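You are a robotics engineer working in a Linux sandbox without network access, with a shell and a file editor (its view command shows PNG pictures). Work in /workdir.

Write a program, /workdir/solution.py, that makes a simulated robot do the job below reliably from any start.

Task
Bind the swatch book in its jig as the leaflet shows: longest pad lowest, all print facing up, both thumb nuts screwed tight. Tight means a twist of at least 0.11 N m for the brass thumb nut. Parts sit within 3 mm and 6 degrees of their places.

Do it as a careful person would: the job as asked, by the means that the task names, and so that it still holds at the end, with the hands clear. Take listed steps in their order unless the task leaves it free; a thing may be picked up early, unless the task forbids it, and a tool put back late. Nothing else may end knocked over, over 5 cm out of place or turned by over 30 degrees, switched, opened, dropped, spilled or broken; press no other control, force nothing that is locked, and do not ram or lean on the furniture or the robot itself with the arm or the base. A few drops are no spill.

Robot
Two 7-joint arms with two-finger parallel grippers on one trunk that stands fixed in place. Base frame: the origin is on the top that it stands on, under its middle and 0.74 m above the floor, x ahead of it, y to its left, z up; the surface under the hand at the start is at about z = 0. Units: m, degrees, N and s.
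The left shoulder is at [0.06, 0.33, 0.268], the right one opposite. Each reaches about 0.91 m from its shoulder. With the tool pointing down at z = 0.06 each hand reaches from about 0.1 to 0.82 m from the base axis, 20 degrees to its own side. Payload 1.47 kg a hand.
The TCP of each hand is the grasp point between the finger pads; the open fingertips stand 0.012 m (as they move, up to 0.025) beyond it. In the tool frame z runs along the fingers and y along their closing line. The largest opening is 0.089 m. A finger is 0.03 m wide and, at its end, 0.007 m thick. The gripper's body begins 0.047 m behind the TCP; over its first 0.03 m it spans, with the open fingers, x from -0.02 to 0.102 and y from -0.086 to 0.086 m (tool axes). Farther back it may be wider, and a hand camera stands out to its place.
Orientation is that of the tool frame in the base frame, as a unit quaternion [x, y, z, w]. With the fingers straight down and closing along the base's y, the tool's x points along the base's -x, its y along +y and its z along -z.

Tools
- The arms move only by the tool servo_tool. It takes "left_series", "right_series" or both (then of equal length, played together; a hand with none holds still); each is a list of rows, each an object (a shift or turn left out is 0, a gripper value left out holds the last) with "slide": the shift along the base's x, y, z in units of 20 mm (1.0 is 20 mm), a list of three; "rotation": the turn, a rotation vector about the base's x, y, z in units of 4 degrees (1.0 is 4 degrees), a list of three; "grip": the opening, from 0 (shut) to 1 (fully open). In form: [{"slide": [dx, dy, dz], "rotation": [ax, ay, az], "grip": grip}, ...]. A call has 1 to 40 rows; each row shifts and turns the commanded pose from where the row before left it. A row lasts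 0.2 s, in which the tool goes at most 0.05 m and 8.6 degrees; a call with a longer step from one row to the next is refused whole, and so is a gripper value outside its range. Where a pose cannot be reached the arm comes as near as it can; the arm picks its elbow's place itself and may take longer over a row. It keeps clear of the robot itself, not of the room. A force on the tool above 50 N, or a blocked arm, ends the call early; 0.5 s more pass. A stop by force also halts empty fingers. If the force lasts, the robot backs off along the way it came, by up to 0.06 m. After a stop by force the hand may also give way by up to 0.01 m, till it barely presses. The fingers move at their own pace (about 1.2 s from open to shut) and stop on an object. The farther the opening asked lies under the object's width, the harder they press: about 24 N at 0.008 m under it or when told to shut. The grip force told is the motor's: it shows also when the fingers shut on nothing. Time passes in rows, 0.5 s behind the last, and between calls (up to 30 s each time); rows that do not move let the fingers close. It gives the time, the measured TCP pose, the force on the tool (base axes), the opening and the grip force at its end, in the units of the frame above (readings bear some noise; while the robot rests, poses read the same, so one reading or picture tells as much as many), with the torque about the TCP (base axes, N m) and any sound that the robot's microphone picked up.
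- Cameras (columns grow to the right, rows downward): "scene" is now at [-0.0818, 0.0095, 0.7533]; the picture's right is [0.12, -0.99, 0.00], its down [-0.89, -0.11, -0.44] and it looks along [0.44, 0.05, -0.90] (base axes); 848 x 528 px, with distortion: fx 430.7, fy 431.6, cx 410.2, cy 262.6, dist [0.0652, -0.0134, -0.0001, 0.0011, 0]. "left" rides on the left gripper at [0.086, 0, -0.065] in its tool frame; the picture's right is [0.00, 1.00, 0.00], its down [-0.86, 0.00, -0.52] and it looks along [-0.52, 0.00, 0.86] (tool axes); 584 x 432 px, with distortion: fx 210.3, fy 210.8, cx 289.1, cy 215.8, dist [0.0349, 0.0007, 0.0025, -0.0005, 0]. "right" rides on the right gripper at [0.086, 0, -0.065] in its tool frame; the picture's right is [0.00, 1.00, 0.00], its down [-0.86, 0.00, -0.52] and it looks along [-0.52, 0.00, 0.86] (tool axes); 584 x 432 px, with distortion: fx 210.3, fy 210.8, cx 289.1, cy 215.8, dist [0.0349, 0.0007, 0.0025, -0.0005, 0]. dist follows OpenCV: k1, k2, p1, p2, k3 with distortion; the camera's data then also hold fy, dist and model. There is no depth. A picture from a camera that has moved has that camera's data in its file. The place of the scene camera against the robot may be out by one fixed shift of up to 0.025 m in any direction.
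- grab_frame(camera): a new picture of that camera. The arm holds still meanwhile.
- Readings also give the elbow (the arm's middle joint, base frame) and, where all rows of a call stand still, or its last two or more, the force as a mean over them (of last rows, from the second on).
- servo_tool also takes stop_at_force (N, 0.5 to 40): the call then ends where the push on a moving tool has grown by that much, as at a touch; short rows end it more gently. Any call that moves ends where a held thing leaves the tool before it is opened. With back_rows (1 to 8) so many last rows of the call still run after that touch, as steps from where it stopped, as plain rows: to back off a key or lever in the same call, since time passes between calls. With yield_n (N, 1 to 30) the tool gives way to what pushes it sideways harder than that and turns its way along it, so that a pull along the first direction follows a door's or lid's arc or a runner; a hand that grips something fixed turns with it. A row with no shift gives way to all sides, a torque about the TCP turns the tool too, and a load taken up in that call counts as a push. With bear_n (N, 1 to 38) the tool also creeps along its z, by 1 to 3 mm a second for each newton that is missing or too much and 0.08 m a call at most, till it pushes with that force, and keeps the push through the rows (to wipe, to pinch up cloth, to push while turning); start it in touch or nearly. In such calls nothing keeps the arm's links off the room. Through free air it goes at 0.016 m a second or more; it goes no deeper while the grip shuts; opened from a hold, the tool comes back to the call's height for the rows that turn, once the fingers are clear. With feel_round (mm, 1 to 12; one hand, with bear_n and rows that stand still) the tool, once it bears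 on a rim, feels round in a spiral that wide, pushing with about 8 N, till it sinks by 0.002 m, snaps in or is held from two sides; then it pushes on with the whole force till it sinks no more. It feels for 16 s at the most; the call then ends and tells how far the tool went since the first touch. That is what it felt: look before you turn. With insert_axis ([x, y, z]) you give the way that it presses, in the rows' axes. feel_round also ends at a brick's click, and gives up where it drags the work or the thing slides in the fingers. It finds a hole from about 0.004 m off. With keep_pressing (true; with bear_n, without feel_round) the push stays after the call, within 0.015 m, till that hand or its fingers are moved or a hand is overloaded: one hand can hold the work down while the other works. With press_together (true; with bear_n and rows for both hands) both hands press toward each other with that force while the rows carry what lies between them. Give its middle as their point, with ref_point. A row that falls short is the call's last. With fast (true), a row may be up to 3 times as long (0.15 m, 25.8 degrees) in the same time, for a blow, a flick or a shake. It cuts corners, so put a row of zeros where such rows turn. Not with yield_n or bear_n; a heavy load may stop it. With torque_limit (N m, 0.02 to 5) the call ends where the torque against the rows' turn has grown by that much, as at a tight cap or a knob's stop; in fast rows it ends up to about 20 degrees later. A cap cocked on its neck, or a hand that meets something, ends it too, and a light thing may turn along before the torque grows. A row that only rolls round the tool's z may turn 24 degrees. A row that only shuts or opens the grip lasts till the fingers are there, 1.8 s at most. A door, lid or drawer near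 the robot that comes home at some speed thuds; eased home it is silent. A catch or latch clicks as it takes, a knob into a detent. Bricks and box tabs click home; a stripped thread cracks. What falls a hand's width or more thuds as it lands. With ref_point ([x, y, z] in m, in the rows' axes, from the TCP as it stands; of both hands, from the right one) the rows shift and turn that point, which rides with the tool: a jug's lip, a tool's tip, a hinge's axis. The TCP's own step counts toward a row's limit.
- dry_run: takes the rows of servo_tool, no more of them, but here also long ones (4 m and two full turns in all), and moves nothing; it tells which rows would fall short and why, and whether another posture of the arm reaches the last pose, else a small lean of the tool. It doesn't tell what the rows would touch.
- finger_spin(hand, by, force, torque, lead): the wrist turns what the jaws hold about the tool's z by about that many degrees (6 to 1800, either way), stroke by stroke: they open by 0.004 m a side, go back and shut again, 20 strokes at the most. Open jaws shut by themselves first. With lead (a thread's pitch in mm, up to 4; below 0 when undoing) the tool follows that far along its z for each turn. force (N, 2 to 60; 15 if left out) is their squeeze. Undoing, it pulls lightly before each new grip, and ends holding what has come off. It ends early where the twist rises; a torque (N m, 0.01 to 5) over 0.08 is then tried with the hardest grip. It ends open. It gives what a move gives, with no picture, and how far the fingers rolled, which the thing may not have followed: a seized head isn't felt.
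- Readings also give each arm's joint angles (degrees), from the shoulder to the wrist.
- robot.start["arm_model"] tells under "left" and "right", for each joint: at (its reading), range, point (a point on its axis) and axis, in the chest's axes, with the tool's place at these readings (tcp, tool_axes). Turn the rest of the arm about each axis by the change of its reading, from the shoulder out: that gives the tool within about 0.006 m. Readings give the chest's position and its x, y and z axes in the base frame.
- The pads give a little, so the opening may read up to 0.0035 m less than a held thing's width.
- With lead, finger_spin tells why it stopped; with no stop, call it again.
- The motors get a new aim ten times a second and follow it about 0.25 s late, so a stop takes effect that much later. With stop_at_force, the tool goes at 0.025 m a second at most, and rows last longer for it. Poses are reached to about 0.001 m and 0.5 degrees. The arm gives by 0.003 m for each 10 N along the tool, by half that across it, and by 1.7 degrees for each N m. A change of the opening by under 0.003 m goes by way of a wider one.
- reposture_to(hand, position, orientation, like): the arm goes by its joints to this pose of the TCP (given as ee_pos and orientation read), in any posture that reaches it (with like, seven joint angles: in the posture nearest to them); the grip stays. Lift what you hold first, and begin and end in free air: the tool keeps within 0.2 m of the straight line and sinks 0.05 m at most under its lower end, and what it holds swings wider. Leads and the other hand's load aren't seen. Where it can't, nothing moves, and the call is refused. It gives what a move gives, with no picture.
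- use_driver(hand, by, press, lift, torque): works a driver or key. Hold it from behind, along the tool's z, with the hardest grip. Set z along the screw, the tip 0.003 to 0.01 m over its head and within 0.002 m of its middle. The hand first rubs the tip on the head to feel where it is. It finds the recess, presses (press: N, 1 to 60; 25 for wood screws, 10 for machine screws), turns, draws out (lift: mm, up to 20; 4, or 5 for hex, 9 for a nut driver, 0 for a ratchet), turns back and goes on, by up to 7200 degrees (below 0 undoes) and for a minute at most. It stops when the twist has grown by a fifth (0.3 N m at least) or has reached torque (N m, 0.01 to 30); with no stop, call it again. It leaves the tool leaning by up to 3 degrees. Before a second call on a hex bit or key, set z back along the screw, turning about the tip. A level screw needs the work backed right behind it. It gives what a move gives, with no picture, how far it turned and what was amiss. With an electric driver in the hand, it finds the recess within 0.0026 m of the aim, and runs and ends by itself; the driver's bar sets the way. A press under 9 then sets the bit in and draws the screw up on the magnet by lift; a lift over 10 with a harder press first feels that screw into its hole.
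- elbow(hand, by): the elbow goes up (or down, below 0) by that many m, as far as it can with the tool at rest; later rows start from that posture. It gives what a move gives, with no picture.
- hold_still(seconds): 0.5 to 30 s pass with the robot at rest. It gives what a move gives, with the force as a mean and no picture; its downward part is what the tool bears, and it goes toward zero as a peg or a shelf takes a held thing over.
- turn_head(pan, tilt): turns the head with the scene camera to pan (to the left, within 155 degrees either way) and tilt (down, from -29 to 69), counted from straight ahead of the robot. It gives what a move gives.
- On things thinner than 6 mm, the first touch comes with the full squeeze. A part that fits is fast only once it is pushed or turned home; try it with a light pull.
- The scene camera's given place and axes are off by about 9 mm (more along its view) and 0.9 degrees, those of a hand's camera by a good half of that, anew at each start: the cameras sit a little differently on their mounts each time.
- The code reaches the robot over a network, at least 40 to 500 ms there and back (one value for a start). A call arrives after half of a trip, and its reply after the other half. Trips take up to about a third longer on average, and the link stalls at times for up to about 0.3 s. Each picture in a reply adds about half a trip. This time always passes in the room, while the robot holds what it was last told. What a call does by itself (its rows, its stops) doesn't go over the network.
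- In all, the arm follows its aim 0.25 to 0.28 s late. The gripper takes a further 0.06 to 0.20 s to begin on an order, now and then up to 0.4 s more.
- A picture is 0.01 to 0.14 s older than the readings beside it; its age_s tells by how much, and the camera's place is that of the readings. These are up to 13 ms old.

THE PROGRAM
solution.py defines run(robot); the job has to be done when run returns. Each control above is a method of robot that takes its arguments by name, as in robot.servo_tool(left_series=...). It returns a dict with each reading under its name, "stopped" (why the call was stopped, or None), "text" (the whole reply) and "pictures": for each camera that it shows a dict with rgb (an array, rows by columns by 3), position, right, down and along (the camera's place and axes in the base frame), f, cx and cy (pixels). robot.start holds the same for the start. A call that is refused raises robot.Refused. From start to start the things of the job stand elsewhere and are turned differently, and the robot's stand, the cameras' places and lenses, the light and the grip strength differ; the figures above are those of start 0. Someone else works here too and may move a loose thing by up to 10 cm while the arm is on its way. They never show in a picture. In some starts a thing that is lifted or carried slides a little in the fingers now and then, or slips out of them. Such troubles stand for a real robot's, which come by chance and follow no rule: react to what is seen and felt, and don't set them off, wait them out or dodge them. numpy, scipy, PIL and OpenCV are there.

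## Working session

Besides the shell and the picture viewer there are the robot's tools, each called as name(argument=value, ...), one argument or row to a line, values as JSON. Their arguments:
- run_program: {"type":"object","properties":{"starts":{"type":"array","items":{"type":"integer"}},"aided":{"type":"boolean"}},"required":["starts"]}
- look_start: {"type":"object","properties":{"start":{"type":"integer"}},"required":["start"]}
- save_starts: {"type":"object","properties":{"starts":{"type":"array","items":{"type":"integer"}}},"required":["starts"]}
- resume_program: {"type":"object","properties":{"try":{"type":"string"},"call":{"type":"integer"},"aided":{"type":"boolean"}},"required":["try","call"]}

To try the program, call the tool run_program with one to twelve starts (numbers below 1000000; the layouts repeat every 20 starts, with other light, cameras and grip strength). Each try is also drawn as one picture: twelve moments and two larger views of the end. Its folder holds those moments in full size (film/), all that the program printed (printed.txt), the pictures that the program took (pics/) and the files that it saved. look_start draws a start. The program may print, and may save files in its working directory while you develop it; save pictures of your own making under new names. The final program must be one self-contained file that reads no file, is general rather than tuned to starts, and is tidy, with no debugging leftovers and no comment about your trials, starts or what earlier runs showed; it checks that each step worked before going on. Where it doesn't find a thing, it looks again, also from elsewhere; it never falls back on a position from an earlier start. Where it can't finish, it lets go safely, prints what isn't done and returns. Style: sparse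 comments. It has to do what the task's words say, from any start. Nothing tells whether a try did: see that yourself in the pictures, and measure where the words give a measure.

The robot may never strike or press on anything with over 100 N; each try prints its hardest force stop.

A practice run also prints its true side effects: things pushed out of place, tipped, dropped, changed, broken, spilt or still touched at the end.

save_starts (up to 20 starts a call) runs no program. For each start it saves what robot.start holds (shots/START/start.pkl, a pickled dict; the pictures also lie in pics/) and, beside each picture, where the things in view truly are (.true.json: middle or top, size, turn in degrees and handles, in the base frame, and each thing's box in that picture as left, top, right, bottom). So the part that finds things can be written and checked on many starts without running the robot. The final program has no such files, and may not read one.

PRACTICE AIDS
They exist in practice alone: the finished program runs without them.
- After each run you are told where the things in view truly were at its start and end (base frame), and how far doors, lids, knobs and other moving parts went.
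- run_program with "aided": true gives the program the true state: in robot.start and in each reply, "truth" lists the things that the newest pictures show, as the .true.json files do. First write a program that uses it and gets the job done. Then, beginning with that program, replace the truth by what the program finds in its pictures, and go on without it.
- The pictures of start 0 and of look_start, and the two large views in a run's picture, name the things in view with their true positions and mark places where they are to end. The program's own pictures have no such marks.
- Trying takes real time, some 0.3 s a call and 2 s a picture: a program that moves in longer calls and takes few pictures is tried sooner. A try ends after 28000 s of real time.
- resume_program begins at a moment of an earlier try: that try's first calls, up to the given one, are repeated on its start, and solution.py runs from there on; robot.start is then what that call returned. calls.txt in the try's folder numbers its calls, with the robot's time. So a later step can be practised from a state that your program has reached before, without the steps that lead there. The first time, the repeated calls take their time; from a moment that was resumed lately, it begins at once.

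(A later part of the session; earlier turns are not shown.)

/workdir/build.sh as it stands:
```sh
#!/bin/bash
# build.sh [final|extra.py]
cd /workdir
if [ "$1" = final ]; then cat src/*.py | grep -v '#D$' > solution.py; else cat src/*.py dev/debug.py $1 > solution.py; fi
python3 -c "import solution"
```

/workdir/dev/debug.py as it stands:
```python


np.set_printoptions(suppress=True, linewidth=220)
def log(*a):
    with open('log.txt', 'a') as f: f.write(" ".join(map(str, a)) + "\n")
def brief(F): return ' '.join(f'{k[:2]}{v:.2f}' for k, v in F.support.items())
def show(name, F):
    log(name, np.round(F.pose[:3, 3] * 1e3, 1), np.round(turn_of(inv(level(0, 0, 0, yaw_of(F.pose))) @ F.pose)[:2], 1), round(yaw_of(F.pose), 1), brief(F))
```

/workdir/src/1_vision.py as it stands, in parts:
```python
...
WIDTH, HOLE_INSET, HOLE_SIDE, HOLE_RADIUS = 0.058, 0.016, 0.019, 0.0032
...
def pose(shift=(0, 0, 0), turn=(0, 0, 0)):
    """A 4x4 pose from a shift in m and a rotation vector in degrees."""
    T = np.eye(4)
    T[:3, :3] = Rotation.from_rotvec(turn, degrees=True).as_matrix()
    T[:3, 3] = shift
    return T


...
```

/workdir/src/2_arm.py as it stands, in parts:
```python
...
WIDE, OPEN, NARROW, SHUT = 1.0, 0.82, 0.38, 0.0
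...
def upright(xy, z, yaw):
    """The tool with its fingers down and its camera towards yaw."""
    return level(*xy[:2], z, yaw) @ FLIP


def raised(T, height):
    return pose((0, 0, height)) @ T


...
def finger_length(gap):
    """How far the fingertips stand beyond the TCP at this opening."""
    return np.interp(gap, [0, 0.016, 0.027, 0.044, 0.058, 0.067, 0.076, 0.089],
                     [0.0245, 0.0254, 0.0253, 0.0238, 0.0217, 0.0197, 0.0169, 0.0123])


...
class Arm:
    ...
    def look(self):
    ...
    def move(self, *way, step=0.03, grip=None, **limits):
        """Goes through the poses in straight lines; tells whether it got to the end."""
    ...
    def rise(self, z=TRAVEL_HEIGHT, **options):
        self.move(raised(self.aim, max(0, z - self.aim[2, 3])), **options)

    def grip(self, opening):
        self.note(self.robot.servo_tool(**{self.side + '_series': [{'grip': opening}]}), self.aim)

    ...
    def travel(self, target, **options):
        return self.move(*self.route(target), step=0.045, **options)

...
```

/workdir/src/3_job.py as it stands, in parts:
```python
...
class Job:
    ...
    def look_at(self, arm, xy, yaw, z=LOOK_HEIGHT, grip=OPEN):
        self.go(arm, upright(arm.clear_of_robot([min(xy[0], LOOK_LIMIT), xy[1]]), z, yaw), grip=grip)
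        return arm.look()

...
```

```bash
cd /workdir && cat > dev/e3.py <<'E'


def truth_of(robot, side, word):
    t = robot.grab_frame(camera=side).get('truth') or []
    t = t['things'] if isinstance(t, dict) and 'things' in t else t
    return [(x['centre'], x['yaw'], x['tilt']) for x in t if word in x['name']]
def run(robot):
    job=Job(robot); a=job.arms[1]
    job.look_at(a,(0.329,-0.184),109); a.look(); a.look()
    def exact(T):
        for _ in range(5):
            a.move(T,step=0.004)
            if abs(a.pose[2,3]-T[2,3])<0.0003: break
    def test(word,top,depths,g=0.5):
        for d in depths:
            a.rise(0.07); c,y,t=truth_of(robot,'right',word)[0]
            T=upright(c,top+finger_length(WIDTH)-d*1e-3,y+180)
            a.move(raised(T,0.012)); exact(T); z0=a.pose[2,3]; f0=a.force[2]
            a.grip(g); print(word,g,'depth',round((top+finger_length(WIDTH)-z0)*1e3,1),'f0',f0,'gap',a.gap,'dz',round((a.pose[2,3]-z0)*1e3,1),a.force)
            a.grip(OPEN)
    test('yellow',0.0165,(5,4,3,2,1))
    test('yellow',0.0165,(4,3,2),0.6)
    # tip height on the table
    a.move(upright((0.33,-0.06),0.08,90))
    for g in (0.82,0.75,0.7,0.65,0.5):
        a.grip(g); a.move(upright((0.33,-0.06),finger_length(a.gap)+0.008,90))
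        a.move(upright((0.33,-0.06),finger_length(a.gap)-0.006,90),step=0.0005,stop_at_force=3)
        print('touch',a.gap,round(a.pose[2,3]*1e3,1),round(finger_length(a.gap)*1e3,1),a.force); a.rise(0.04)
    a.grip(OPEN)
    job.look_at(a,(0.428,0.129),90)
    T=upright((0.428,0.129),0.015+finger_length(WIDTH)-0.006,90)
    a.move(raised(T,0.02)); exact(T); a.grip(0.5); a.travel(upright((0.39,-0.08),0.003+finger_length(WIDTH)-0.001,90)); a.grip(OPEN)
    test('front cover',0.003,(2.5,3,4,5,6,7))
    test('front cover',0.003,(3,4,5,6),0.6)
E
./build.sh dev/e3.py
```

```text
(no output)
```

run_program(
  starts=[0],
  aided=true,
)

```text
start 0: the program ran to its end; ended at 248 s after 179 calls; force stops 0; side effects: none; picture: runs/024_start0/film.png
truly, at the start (base frame, m): purple card pad middle [0.244, -0.213, 0.014], turned -71.0 degrees; blue card pad middle [0.421, 0.391, 0.014], turned -99.0 degrees; green card pad middle [0.244, 0.421, 0.014], turned -99.0 degrees; yellow card pad middle [0.329, -0.184, 0.014], turned -71.0 degrees; orange card pad middle [0.332, 0.406, 0.014], turned -99.0 degrees; pink card pad middle [0.159, -0.243, 0.014], turned -71.0 degrees; front cover middle [0.428, 0.129, 0.014], turned -90.0 degrees; brass thumb nut middle [0.304, 0.303, 0.007], turned -125.0 degrees; brass thumb nut middle [0.464, -0.026, 0.007], turned -40.0 degrees; card rest middle [0.332, 0.406, 0.006], turned -99.0 degrees; leaflet middle [0.663, 0.054, 0.133], turned -87.0 degrees; cover board carton middle [0.7, 0.51, 0.045], turned -88.0 degrees; cover rest middle [0.428, 0.129, 0.006], turned -90.0 degrees; back cover middle [0.31, 0.07, 0.028], turned -90.0 degrees
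truly, at the end (base frame, m): purple card pad middle [0.244, -0.213, 0.014], turned -71.0 degrees; blue card pad middle [0.421, 0.391, 0.014], turned -99.0 degrees; green card pad middle [0.244, 0.421, 0.014], turned -99.0 degrees; yellow card pad middle [0.343, -0.179, 0.014], turned -71.0 degrees; orange card pad middle [0.332, 0.406, 0.014], turned -99.0 degrees; pink card pad middle [0.159, -0.243, 0.014], turned -71.0 degrees; front cover middle [0.397, -0.083, 0.002], turned -91.0 degrees; brass thumb nut middle [0.304, 0.303, 0.007], turned -125.0 degrees; brass thumb nut middle [0.464, -0.026, 0.007], turned -40.0 degrees; back cover middle [0.31, 0.07, 0.028], turned -90.0 degrees; card rest middle [0.244, -0.213, 0.006], turned -71.0 degrees; cover rest middle [0.428, 0.129, 0.006], turned -90.0 degrees; leaflet middle [0.663, 0.054, 0.133], turned -87.0 degrees; binding post carton middle [0.68, -0.36, 0.025], turned -95.0 degrees; card rest middle [0.332, 0.406, 0.006], turned -99.0 degrees
yellow 0.5 depth 5.5 f0 1.0 gap 0.058 dz 1.1 [0.1 0.7 0.6]
yellow 0.5 depth 4.2 f0 1.7 gap 0.0581 dz 0.2 [-0.5  0.6 -0.5]
yellow 0.5 depth 2.5 f0 -0.4 gap 0.0456 dz 3.9 [-0.8 -2.  10.2]
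yellow 0.5 depth 2.0 f0 -0.4 gap 0.0447 dz 3.6 [-0.4 -0.2  6.9]
yellow 0.5 depth 1.3 f0 -0.1 gap 0.0443 dz 3.0 [-0.4  1.5  7.5]
yellow 0.6 depth 4.3 f0 0.8 gap 0.0579 dz 0.0 [-0.7 -0.3 -0.1]
yellow 0.6 depth 3.1 f0 -0.3 gap 0.0582 dz 0.2 [0.3 0.1 1. ]
yellow 0.6 depth 1.9 f0 -0.1 gap 0.0541 dz 2.0 [-2.7 -0.9  5.1]
touch 0.0733 28.0 17.7 [-0.9 -1.5  5.5]
touch 0.0667 30.3 19.8 [ 0.  -1.7  3.4]
touch 0.0625 31.2 20.7 [ 0.3 -0.3  2. ]
touch 0.0583 32.2 21.6 [-0.3 -0.2  2.8]
touch 0.044 34.7 23.8 [-0.2  0.5 -0.1]
front cover 0.5 depth 2.8 f0 -0.3 gap 0.0577 dz 0.4 [ 0.  -0.7  0.5]
front cover 0.5 depth 3.4 f0 -0.4 gap 0.0448 dz 4.9 [ 1.9 -1.8  7. ]
front cover 0.5 depth 3.5 f0 0.2 gap 0.0581 dz 0.8 [1.3 0.2 2.2]
front cover 0.5 depth 5.2 f0 1.0 gap 0.058 dz 2.3 [ 0.9 -0.3  4.9]
front cover 0.5 depth 5.3 f0 -0.7 gap 0.0581 dz 2.4 [-0.4 -1.   5.3]
front cover 0.5 depth 6.7 f0 2.6 gap 0.0581 dz 3.5 [-2.5 -1.4 12.6]
front cover 0.6 depth 3.2 f0 0.0 gap 0.058 dz 0.3 [-0.2 -0.5 -0.7]
front cover 0.6 depth 4.1 f0 -0.5 gap 0.0581 dz 1.1 [ 1.2 -0.8  2.2]
front cover 0.6 depth 4.6 f0 0.7 gap 0.058 dz 1.5 [0.9 1.1 4. ]
front cover 0.6 depth 6.2 f0 -0.2 gap 0.0577 dz 3.2 [1.  0.3 5.8]
```

```bash
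cd /workdir; ls; cat build.sh; cat src/1_vision.py
```

```text
build.sh
dev
pics
runs
shots
solution.py
src
src_v1
start0
v
#!/bin/bash
# build.sh [final|extra.py]
cd /workdir
if [ "$1" = final ]; then cat src/*.py | grep -v '#D$' > solution.py; else cat src/*.py dev/debug.py $1 > solution.py; fi
python3 -c "import solution"
"""Binds the swatch book: six pads and the front cover go on the posts, then both thumb nuts are screwed tight."""
from collections import namedtuple
from functools import cached_property
from itertools import product

import cv2
import numpy as np
from numpy.linalg import inv
from scipy.spatial.transform import Rotation

# A plate's frame lies on its top face midway between the holes; x points to the near end.
Plate = namedtuple('Plate', 'name length thickness hue saturation')
PLATES = [
    Plate('purple pad', 0.204, 0.0045, 270, 0.34),
    Plate('blue pad', 0.185, 0.0045, 215, 0.56),
    Plate('green pad', 0.166, 0.0045, 151, 0.38),
    Plate('yellow pad', 0.147, 0.0045, 42, 0.56),
    Plate('orange pad', 0.128, 0.0045, 19, 0.56),
    Plate('pink pad', 0.109, 0.0045, 340, 0.24),
    Plate('front cover', 0.090, 0.003, 219, 0.35),
]
BACK_COVER = Plate('back cover', 0.210, 0.003, 219, 0.35)
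WIDTH, HOLE_INSET, HOLE_SIDE, HOLE_RADIUS = 0.058, 0.016, 0.019, 0.0032
REST_TOP, BACK_COVER_TOP, POST_LENGTH = 0.012, 0.011, 0.037
POST_TIP = [(0.0025, -0.007), (0.0025, -0.0008), (0.0017, 0.0)]
NUT_HEIGHT, NUT_WIDTH = 0.013, 0.0165
NUT_PROFILE = [(0.0082, 0.0), (0.0082, 0.0122), (0.0074, NUT_HEIGHT)]


def pose(shift=(0, 0, 0), turn=(0, 0, 0)):
    """A 4x4 pose from a shift in m and a rotation vector in degrees."""
    T = np.eye(4)
    T[:3, :3] = Rotation.from_rotvec(turn, degrees=True).as_matrix()
    T[:3, 3] = shift
    return T


def level(x, y, z, yaw):
    return pose((x, y, z), (0, 0, yaw))


def apply(T, points):
    return np.asarray(points, float) @ T[:3, :3].T + T[:3, 3]


def turn_of(T):
    return Rotation.from_matrix(T[:3, :3]).as_rotvec(degrees=True)


def bearing(vector):
    return np.degrees(np.arctan2(vector[1], vector[0]))


def yaw_of(T):
    return bearing(T[:, 0])


def tilt_of(T):
    return np.degrees(np.arccos(min(1.0, abs(T[2, 2]))))


def wrap(angle):
    return (angle + 180) % 360 - 180


def heading(angle):
    return np.array([np.cos(np.radians(angle)), np.sin(np.radians(angle))])


def ramp(value, low, high):
    return np.clip((value - low) / (high - low), 0, 1)


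def middle_of(plate):
    return np.array([HOLE_INSET - plate.length / 2, 0, 0])


def corners_of(plate):
    tail = HOLE_INSET - plate.length
    return np.array([[x, y * WIDTH / 2, 0] for x, y in ((HOLE_INSET, -1), (HOLE_INSET, 1), (tail, 1), (tail, -1))])


def sample(image, pixels):
    pixels = pixels.astype(np.float32)
    return cv2.remap(image, pixels[..., 0], pixels[..., 1], cv2.INTER_LINEAR, borderMode=cv2.BORDER_REPLICATE)


class View:
    """A picture and its camera; mount is the camera's true pose against the one that the robot gives."""

    def __init__(self, picture, mount=np.eye(4)):
        self.rgb = picture['rgb']
        self.size = np.array(self.rgb.shape[1::-1])
        self.given = pose(picture['position'])
        u, _, vt = np.linalg.svd(np.array([picture['right'], picture['down'], picture['along']], float).T)
        self.given[:3, :3] = u @ vt
        self.camera = self.given @ mount
        self.focal = np.array([picture['f'], picture.get('fy', picture['f'])])
        self.centre = np.array([picture['cx'], picture['cy']])
        self.dist = np.array(picture.get('dist', np.zeros(5)), float)
        self.likenesses = {}

    def project(self, points):
        c = (np.asarray(points) - self.camera[:3, 3]) @ self.camera[:3, :3]
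        x, y = (np.clip(c[..., i] / np.maximum(c[..., 2], 1e-3), -1.7, 1.7) for i in (0, 1))
        k1, k2, p1, p2, k3 = self.dist
        r2 = x * x + y * y
        gain = 1 + r2 * (k1 + r2 * (k2 + r2 * k3))
        bent = np.stack([x * gain + 2 * p1 * x * y + p2 * (r2 + 2 * x * x),
                         y * gain + p1 * (r2 + 2 * y * y) + 2 * p2 * x * y], -1)
        return bent * self.focal + self.centre

    def straighten(self, pixels):
        bent = (np.asarray(pixels, float).reshape(-1, 1, 2) - self.centre) / self.focal
        return cv2.undistortPoints(bent, np.eye(3), self.dist).reshape(-1, 2)

    def on_plane(self, pixels, z):
        xy = self.straighten(pixels)
        rays = np.c_[xy, np.ones(len(xy))] @ self.camera[:3, :3].T
        return self.camera[:3, 3] + rays * ((z - self.camera[2, 3]) / np.minimum(rays[:, 2], -1e-3))[:, None]

    def shows(self, pixels, margin=4):
        return np.all((pixels > margin) & (pixels < self.size - 1 - margin), axis=-1)

    @cached_property
    def colour(self):
        """The picture scaled so that the table is white."""
        image = cv2.GaussianBlur(self.rgb.astype(np.float32), (0, 0), 0.6)
        some = image[::4, ::4].reshape(-1, 3)
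        some = some[some.mean(1) >= np.percentile(some.mean(1), 55)]
        white = np.ones(3)
        for limit in (0.22, 0.1, 0.06):
            ratio = some / white + 1e-6
            tint = np.ptp(ratio, axis=1) / ratio.mean(1)
            white = np.median(some[tint <= max(limit, np.percentile(tint, 20))], axis=0)
        return (image / np.maximum(white, 1)).astype(np.float32)

    @cached_property
    def hsv(self):
        return cv2.split(cv2.cvtColor(self.colour, cv2.COLOR_RGB2HSV))

    @cached_property
    def gold(self):
        return self.colour[..., :2].mean(2, keepdims=True) - self.colour[..., 2:]

    @cached_property
    def brass(self):
        hue, saturation, _ = self.hsv
        return (ramp(abs(wrap(hue - 41)), 22, 12) * ramp(saturation, 0.12, 0.36)).astype(np.float32)

    def likeness(self, plate):
        """How much each pixel has the plate's colour, from 0 to 1."""
        if plate not in self.likenesses:
            hue, saturation, value = self.hsv
            like = ramp(abs(wrap(hue - plate.hue)), 20, 9) * ramp(saturation / plate.saturation, 0.5, 0.8)
            if 'cover' in plate.name:
                like *= ramp(saturation, 0.54, 0.46) * ramp(value, 0.75, 0.65)
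            elif 'blue' in plate.name:
                like *= ramp(saturation, 0.36, 0.48)
            self.likenesses[plate] = like.astype(np.float32)
        return self.likenesses[plate]


# Points of a model, where their edges lie in the picture, the outward normals there, and whether each was found.
Edges = namedtuple('Edges', 'points pixels normals found group')


def trace(view, image, like, pixels, normals, reach, contrast=0.9):
    """The likeliest edge along each normal: sharp, unlike a shadow's, with the thing's colour inside and another outside."""
    steps = np.arange(-reach - 3.5, reach + 3.6, 0.5)
    lines = pixels[:, None] + steps[:, None] * normals[:, None]
    profile = sample(image, lines).reshape(*lines.shape[:2], -1)
    alike = sample(like, lines)
    change = profile[:, 7:-5] - profile[:, 5:-7]
    slope = np.linalg.norm(change, axis=2)
    before, here, after = slope[:, :-2], slope[:, 1:-1], slope[:, 2:]
    sharp = np.linalg.norm(change[:, 1:-1] - (profile[:, 12:-2] - profile[:, 2:-12]) / 5, axis=2)
    inner, outer, steps = alike[:, 2:-12], alike[:, 12:-2], steps[7:-7]
    score = sharp * ((here >= before) & (here > after) & (here > 0.015)) * (0.1 + inner) * (1 - contrast * outer)
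    best = np.arange(len(pixels)), (score / (1 + (steps / (2 * reach)) ** 2)).argmax(1)
    bend = np.minimum(before[best] - 2 * here[best] + after[best], -1e-6)
    offset = steps[best[1]] + np.clip(0.25 * (before[best] - after[best]) / bend, -0.5, 0.5)
    return pixels + offset[:, None] * normals, score[best] > 0


def rim_edges(view, T, plate, points, outward, reach, group, contrast=0.9):
    pixels = view.project(apply(T, points))
    along = view.project(apply(T, points + 1e-4 * np.cross(outward, [0, 0, 1]))) - pixels
    normals = along[:, ::-1] * [1, -1] / np.maximum(np.linalg.norm(along, axis=1, keepdims=True), 1e-9)
    normals *= np.sign(((view.project(apply(T, points + 1e-4 * outward)) - pixels) * normals).sum(1))[:, None]
    keep = view.shows(pixels)
    if not keep.any():
        return []
    image = view.gold if plate == BACK_COVER else view.colour
    measured, found = trace(view, image, view.likeness(plate), pixels[keep], normals[keep], reach, contrast)
    return [Edges(points[keep], measured, normals[keep], found, group)]


def plate_edges(view, T, plate, reach, holes=True, fingers=np.inf):
    """The outline and holes of a plate, without what lies between fingers that grip it at that x."""
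    eye = apply(inv(T), view.camera[:3, 3])
    corners = corners_of(plate)
    edges = []
    for a, b, group in zip(corners, np.roll(corners, -1, 0), ('head', 'side', 'tail', 'side')):
        if group == 'tail' and 'pad' in plate.name:  # the print runs too close to that edge
            continue
        outward = np.cross(b - a, [0, 0, 1]) / np.linalg.norm(b - a)
        points = a + np.linspace(0.04, 0.96, 30 if group == 'side' else 18)[:, None] * (b - a)
        if group == 'side':
            points = points[abs(points[:, 0] - fingers) > 0.017]
        if (eye - a) @ outward > 0 and plate != BACK_COVER:
            points[:, 2] -= plate.thickness
        contrast = 0.5 if 'cover' in plate.name else 0.9
        edges += rim_edges(view, T, plate, points, np.tile(outward, (len(points), 1)), reach, group, contrast)
    if holes and reach <= 2.5:
        ring = np.array([[*heading(a), 0] for a in range(0, 360, 18)])
        points = np.vstack([[0, side * HOLE_SIDE, 0] + HOLE_RADIUS * ring for side in (-1, 1)])
        edges += rim_edges(view, T, plate, points, -np.vstack([ring, ring]), min(reach, 1.5), 'holes', 0.0)
    return edges


def brass_edges(view, T, profile, centre, reach, group):
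    """The silhouette of an upright turned brass piece, given by its (radius, height) rings, without its foot."""
    solid = np.array([[*(radius * heading(a)), z] for radius, z in profile for a in range(0, 360, 12)]) + centre
    flat = view.project(apply(T, solid))
    if not view.shows(flat).all():
        return []
    hull = cv2.convexHull(flat.astype(np.float32), returnPoints=False).ravel()
    foot = solid[:, 2] == solid[:, 2].min()
    points, normals = [], []
    for i, j in zip(hull, np.roll(hull, -1)):
        length = np.linalg.norm(flat[j] - flat[i])
        if length < 0.05 or foot[i] and foot[j]:
            continue
        normal = (flat[j] - flat[i])[::-1] * [1, -1] / length
        count = max(1, int(length / 1.5))
        for share in (np.arange(count) + 0.5) / count:
            points.append(solid[i] + share * (solid[j] - solid[i]))
            normals.append(normal * np.sign(normal @ (flat[i] - flat.mean(0))))
    if not points:
        return []
    points, normals = np.array(points), np.array(normals)
    measured, found = trace(view, view.gold, view.brass, view.project(apply(T, points)), normals, reach)
    return [Edges(points, measured, normals, found, group)]


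def post_edges(view, T, reach, top=(0, 0, 0)):
    return brass_edges(view, T, POST_TIP, top, reach, 'posts')


def both_posts_edges(view, T, reach):
    return [edges for side in (-1, 1) for edges in post_edges(view, T, reach, [0, side * HOLE_SIDE, POST_LENGTH])]


def jig_edges(view, T, reach):
    return plate_edges(view, T, BACK_COVER, reach, holes=False) + (both_posts_edges(view, T, reach) if reach <= 4 else [])


def nut_edges(view, T, reach):
    return brass_edges(view, T, NUT_PROFILE, [0, 0, 0], reach, 'nut')


# support: for each group of edges, the share that lies where the fitted model has it.
Fit = namedtuple('Fit', 'pose support mount')


def fit(views, edges_of, start, slack, reaches, calibrate=False):
    """Moves a model from start, by about slack (m, degrees; own axes), till its edges meet those in the views."""
    mount = inv(views[0].given) @ views[0].camera
    sigma = np.r_[slack, 0.4, 0.4, 0.006, 0.006, 0.01, [1.0] * 3][:14 if calibrate else 8]
    x = np.zeros(len(sigma))

    def unpack(x):
        v = x * sigma
        moved = mount @ pose(v[8:11], v[11:14]) if calibrate else mount
        for view in views:
            view.camera = view.given @ moved
        return start @ pose(v[:3], v[3:6]), v[6:8], moved

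    def misses(x, traced):
        T, swell, _ = unpack(x)
        return np.concatenate([((view.project(apply(T, e.points)) - e.pixels) * e.normals).sum(1)
                               + swell[int(e.group in ('posts', 'holes'))] for view, e in traced])

    for reach in reaches:
        T = unpack(x)[0]
        traced = [(view, e) for view in views for e in edges_of(view, T, reach)]
        if not traced:
            return Fit(start, {}, unpack(0 * x)[2])
        found = np.concatenate([e.found for _, e in traced])
        for scale in (0.6, 0.3, 0.2, 0.2):
            miss = misses(x, traced)
            slopes = np.array([misses(x + step, traced) - miss for step in np.eye(len(x)) * 1e-3]).T / 1e-3
            weights = found / (1 + (miss / (scale * reach)) ** 2) / max(0.8, 0.4 * reach) ** 2
            x = x - np.linalg.solve(slopes.T * weights @ slopes + np.eye(len(x)), slopes.T @ (weights * miss) + x)
    good = found & (abs(misses(x, traced)) < 0.8)
    groups = np.concatenate([[e.group] * len(e.points) for _, e in traced])
    T, _, moved = unpack(x)
    return Fit(T, {str(g): float(good[groups == g].mean()) for g in np.unique(groups)}, moved)


def outlines(view, mask, z):
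    """The outlines of a mask's patches, laid on the plane at height z, each with its pixels."""
    contours, _ = cv2.findContours(mask.astype(np.uint8), cv2.RETR_EXTERNAL, cv2.CHAIN_APPROX_NONE)
    for contour in contours:
        if len(contour) >= 8:
            xy = view.on_plane(contour, z)[:, :2]
            if np.abs(xy).max() < 1.0:
                yield xy.astype(np.float32), contour


# score: 1 for a whole thing of the right size, less for a piece of one.
Sighting = namedtuple('Sighting', 'score xy yaw outline', defaults=[0.0, None])


def sight_plates(view, plate, z):
    mask = cv2.morphologyEx((view.likeness(plate) > 0.5).astype(np.uint8), cv2.MORPH_OPEN, np.ones((3, 3)))
    sightings = []
    for xy, contour in outlines(view, mask, z):
        centre, (length, width), yaw = cv2.minAreaRect(xy)
        if length < width:
            length, width, yaw = width, length, yaw + 90
        area = cv2.contourArea(xy)
        if area > 0.12 * plate.length * WIDTH and length < 1.5 * plate.length and width < 2 * WIDTH:
            misfit = abs(length / plate.length - 1) + abs(width / WIDTH - 1) / 2 + (1 - area / (length * width))
            sightings.append(Sighting(1 / (1 + 2 * misfit), np.array(centre), yaw, contour))
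    return sorted(sightings, key=lambda s: -s.score)


def poses_from_corners(view, plate, outline):
    """The poses, face up, that would give a plate the four corners of this outline."""
    hull = cv2.convexHull(outline, clockwise=True)
    corners = next(found for found in (cv2.approxPolyDP(hull, slack, True) for slack in range(2, 999)) if len(found) <= 4)
    poses = []
    for first in range(4) if len(corners) == 4 else ():
        seen = np.roll(view.straighten(corners), first, 0)
        solved, turn, shift = cv2.solvePnP(corners_of(plate), seen, np.eye(3), None, flags=cv2.SOLVEPNP_IPPE)
        if solved and np.isfinite(turn).all():
            T = view.camera @ pose(shift.ravel(), np.degrees(turn.ravel()))
            miss = np.abs(view.straighten(view.project(apply(T, corners_of(plate)))) - seen).max()
            if T[2, 2] > 0.4 and -0.04 < T[2, 3] < 0.12 and miss < 0.06:
                poses.append(T)
    return poses


def sight_nuts(view):
    _, saturation, _ = view.hsv
    mask = cv2.morphologyEx((view.brass > 0.7).astype(np.uint8), cv2.MORPH_CLOSE, np.ones((3, 3)))
    sightings = []
    for xy, contour in outlines(view, mask, NUT_HEIGHT / 2):
        centre, sides, _ = cv2.minAreaRect(xy)
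        patch = cv2.drawContours(np.zeros_like(mask), [contour], 0, 1, -1) > 0
        depth = np.percentile(saturation[patch], 85)
        if 0.008 < min(sides) < 0.024 and max(sides) < 0.04 and depth > 0.36:
            score = min(1.0, depth / 0.5) / (1 + 3 * abs(min(sides) / NUT_WIDTH - 1))
            sightings.append(Sighting(score, np.array(centre)))
    return sorted(sightings, key=lambda s: -s.score)
```

```bash
cd /workdir; cat src/2_arm.py
```

```text
FLIP = pose(turn=(180, 0, 0))
CAMERA = pose((0.086, 0, -0.065), Rotation.from_euler('xyz', (-31.12, 0, 90), degrees=True).as_rotvec(degrees=True))
WIDE, OPEN, NARROW, SHUT = 1.0, 0.82, 0.38, 0.0
TRAVEL_HEIGHT, BASE_ROOM, TRUNK_ROOM = 0.10, 0.225, 0.19


def upright(xy, z, yaw):
    """The tool with its fingers down and its camera towards yaw."""
    return level(*xy[:2], z, yaw) @ FLIP


def raised(T, height):
    return pose((0, 0, height)) @ T


def distance(a, b):
    return np.linalg.norm(np.subtract(a[:2], b[:2]))


def finger_length(gap):
    """How far the fingertips stand beyond the TCP at this opening."""
    return np.interp(gap, [0, 0.016, 0.027, 0.044, 0.058, 0.067, 0.076, 0.089],
                     [0.0245, 0.0254, 0.0253, 0.0238, 0.0217, 0.0197, 0.0169, 0.0123])


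def fingertips(T, *gaps):
    """Points on the ends of both fingers at these openings."""
    return apply(T, [[x, side * (gap / 2 + y), finger_length(gap)]
                     for gap, side, x, y in product(gaps, (-1, 1), (-0.015, 0, 0.015), (0, 0.008))])


def backed(T, length):
    return T @ pose((0, 0, -length))


def spiral(T, press):
    """A way that circles out from a pose while pressing down a little, so that a hole finds over a ledge."""
    return [pose((*(0.0014 * k / 16 * heading(45 * k)), -press)) @ T for k in range(17)]


class Arm:
    """pose is where the tool is; aim is the commanded pose, about which it scatters from move to move."""

    def __init__(self, robot, side):
        self.robot, self.side = robot, side
        self.sign = 1 if side == 'left' else -1
        self.base = np.array([0.06, 0.33 * self.sign])
        self.mount, self.bias = np.eye(4), np.zeros(3)
        self.parked = False
        self.note(robot.start)

    def note(self, reply, expected=None):
        self.pose = pose(reply[self.side + '_ee_pos'] + self.bias)
        self.pose[:3, :3] = Rotation.from_quat(reply[self.side + '_orientation']).as_matrix()
        self.gap = reply[self.side + '_finger_gap']
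        self.force = np.array(reply[self.side + '_contact_force'])
        self.joints = reply[self.side + '_joint angles']
        self.stopped = reply['stopped']
        if 'sound' in reply['text'] or self.stopped: log('   ', self.side, reply['time_s'], np.round(self.pose[:3, 3], 4), self.force, [l[:110] for l in reply['text'].split('\n') if l.startswith(('sound', 'stopped'))])  #D
        if expected is None or self.stopped or np.abs(self.pose - expected).max() > 0.015:
            self.aim, self.readings = self.pose.copy(), 1
        else:
            miss = (self.pose - expected)[:3, 3]
            fresh = np.linalg.norm((expected - self.aim)[:3, 3]) > 0.025 or np.abs(miss).max() > 0.002
            self.readings = 1.3 if fresh else min(self.readings + 1, 4)
            self.aim = pose(miss / self.readings) @ expected

    def look(self):
        view = View(self.robot.grab_frame(camera=self.side)['pictures'][self.side], self.mount)
        seen = view.given @ inv(CAMERA)
        change = 0.6 * (seen - self.pose)[:3, 3]
        self.bias = self.bias + change
        self.pose = seen
        self.aim[:3, 3] += change
        self.aim[:3, :3] = seen[:3, :3]
        return view

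    def roll(self, T):
        """The wrist's turn against the plane of the arm."""
        return wrap(yaw_of(T) - bearing(T[:2, 3] - self.base))

    def effort(self, T):
        return distance(T[:, 3], self.base) + 0.1 * ramp(abs(self.roll(T)), 120, 170)

    def rows(self, way, step, turn_step=8):
        rows = []
        for a, b in zip([self.aim, *way], way):
            shift, turn = b[:3, 3] - a[:3, 3], turn_of(b @ inv(a))
            count = int(np.ceil(max(np.linalg.norm(shift) / step, np.linalg.norm(turn) / turn_step, 1e-6)))
            rows += [{'slide': (shift / count / 0.02).tolist(), 'rotation': (turn / count / 4).tolist()}] * count
        return rows

    def move(self, *way, step=0.03, grip=None, **limits):
        """Goes through the poses in straight lines; tells whether it got to the end."""
        rows = self.rows(way, step) + [{}]
        if grip is not None:
            rows[0] = dict(rows[0], grip=grip)
        for first in range(0, len(rows), 40):
            reply = self.robot.servo_tool(**{self.side + '_series': rows[first:first + 40]}, **limits)
            if reply['stopped']:
                break
        self.note(reply, way[-1])
        self.parked = False
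        if not self.stopped and np.abs(self.pose - way[-1])[:3, 3].max() > 0.004: log('    SHORT', self.side, np.round(way[-1][:3, 3], 3), np.round((self.pose - way[-1])[:3, 3], 4), self.joints)  #D
        return not self.stopped and np.linalg.norm((self.pose - way[-1])[:3, 3]) < 0.008

    def rise(self, z=TRAVEL_HEIGHT, **options):
        self.move(raised(self.aim, max(0, z - self.aim[2, 3])), **options)

    def grip(self, opening):
        self.note(self.robot.servo_tool(**{self.side + '_series': [{'grip': opening}]}), self.aim)

    def feel_in(self):
        """Bears down and feels round for a hole; tells whether that came to a stop."""
        self.note(self.robot.servo_tool(**{self.side + '_series': [{}] * 3}, bear_n=8, feel_round=3, insert_axis=[0, 0, -1]))
        return bool(self.stopped)

    def spin(self, by, **options):
        reply = self.robot.finger_spin(hand=self.side, by=by, **options)
        self.note(reply)
        log('  spin', options, reply['fingers rolled'], np.round(self.pose[:3, 3], 4), self.gap)  #D
        return reply['fingers rolled']

    def reaches(self, *way):
        rows = self.rows(way, 0.2, 60)
        text = self.robot.dry_run(**{self.side + '_series': rows})['text']
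        if not text.startswith('every'): log('    dry', self.side, np.round(way[-1][:3, 3], 3), round(yaw_of(way[-1])), text[:140])  #D
        return text.startswith('every row is in reach')

    def clear_of_robot(self, xy):
        xy = np.array(xy[:2], float)
        for centre, room in [(self.base, BASE_ROOM), (self.base * [1, -1], BASE_ROOM), ((0, 0), TRUNK_ROOM)] * 3:
            if distance(xy, centre) < room:
                xy = centre + (xy - centre) * room / distance(xy, centre)
        return xy

    def route(self, target, floor=lambda xy: TRAVEL_HEIGHT):
        """Up, across around the robot's bases without winding the wrist over its stop, and down to the target."""
        start = self.aim
        first, last = (floor(T[:2, 3]) - T[2, 3] for T in (start, target))
        way = [raised(start, first)] if first > 0.005 else []
        winding = self.roll(target) - self.roll(start)
        count = int(max(distance(start[:, 3], target[:, 3]) / 0.04, abs(winding) / 24))
        for share in np.linspace(0, 1, count + 2)[1:-1]:
            xy = self.clear_of_robot(start[:2, 3] + share * (target[:2, 3] - start[:2, 3]))
            yaw = self.roll(start) + share * winding + bearing(xy - self.base)
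            way.append(upright(xy, floor(xy) - (1 - share) * min(first, 0) - share * min(last, 0), yaw))
        return way + ([raised(target, last)] if last > 0.005 else []) + [target]

    def travel(self, target, **options):
        return self.move(*self.route(target), step=0.045, **options)

    def unfold(self, azimuth, radius, z, roll):
        """Goes by the joints to a pose in free air, with the elbow up."""
        if self.aim[2, 3] < 0.23 or self.aim[0, 3] > 0.42:
            xy = self.clear_of_robot([min(self.aim[0, 3], 0.40), self.aim[1, 3]])
            self.travel(upright(xy, max(0.24, self.aim[2, 3]), yaw_of(self.aim)))
        target = upright(self.base + radius * heading(azimuth), z, azimuth + roll)
        like = [float(angle) for angle in (-self.sign * azimuth, 0, 0, 130, 0, 50, self.sign * roll)]
        orientation = Rotation.from_matrix(target[:3, :3]).as_quat().tolist()
        try:
            self.note(self.robot.reposture_to(hand=self.side, position=target[:3, 3].tolist(),
                                              orientation=orientation, like=like))
        except self.robot.Refused:
            log('    REFUSED', self.side, like, self.joints)  #D
            self.travel(target)
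        self.parked = False

    def park(self):
        if not self.parked:
            self.unfold(60 * self.sign, 0.40, 0.30, 60)
            self.parked = True
```

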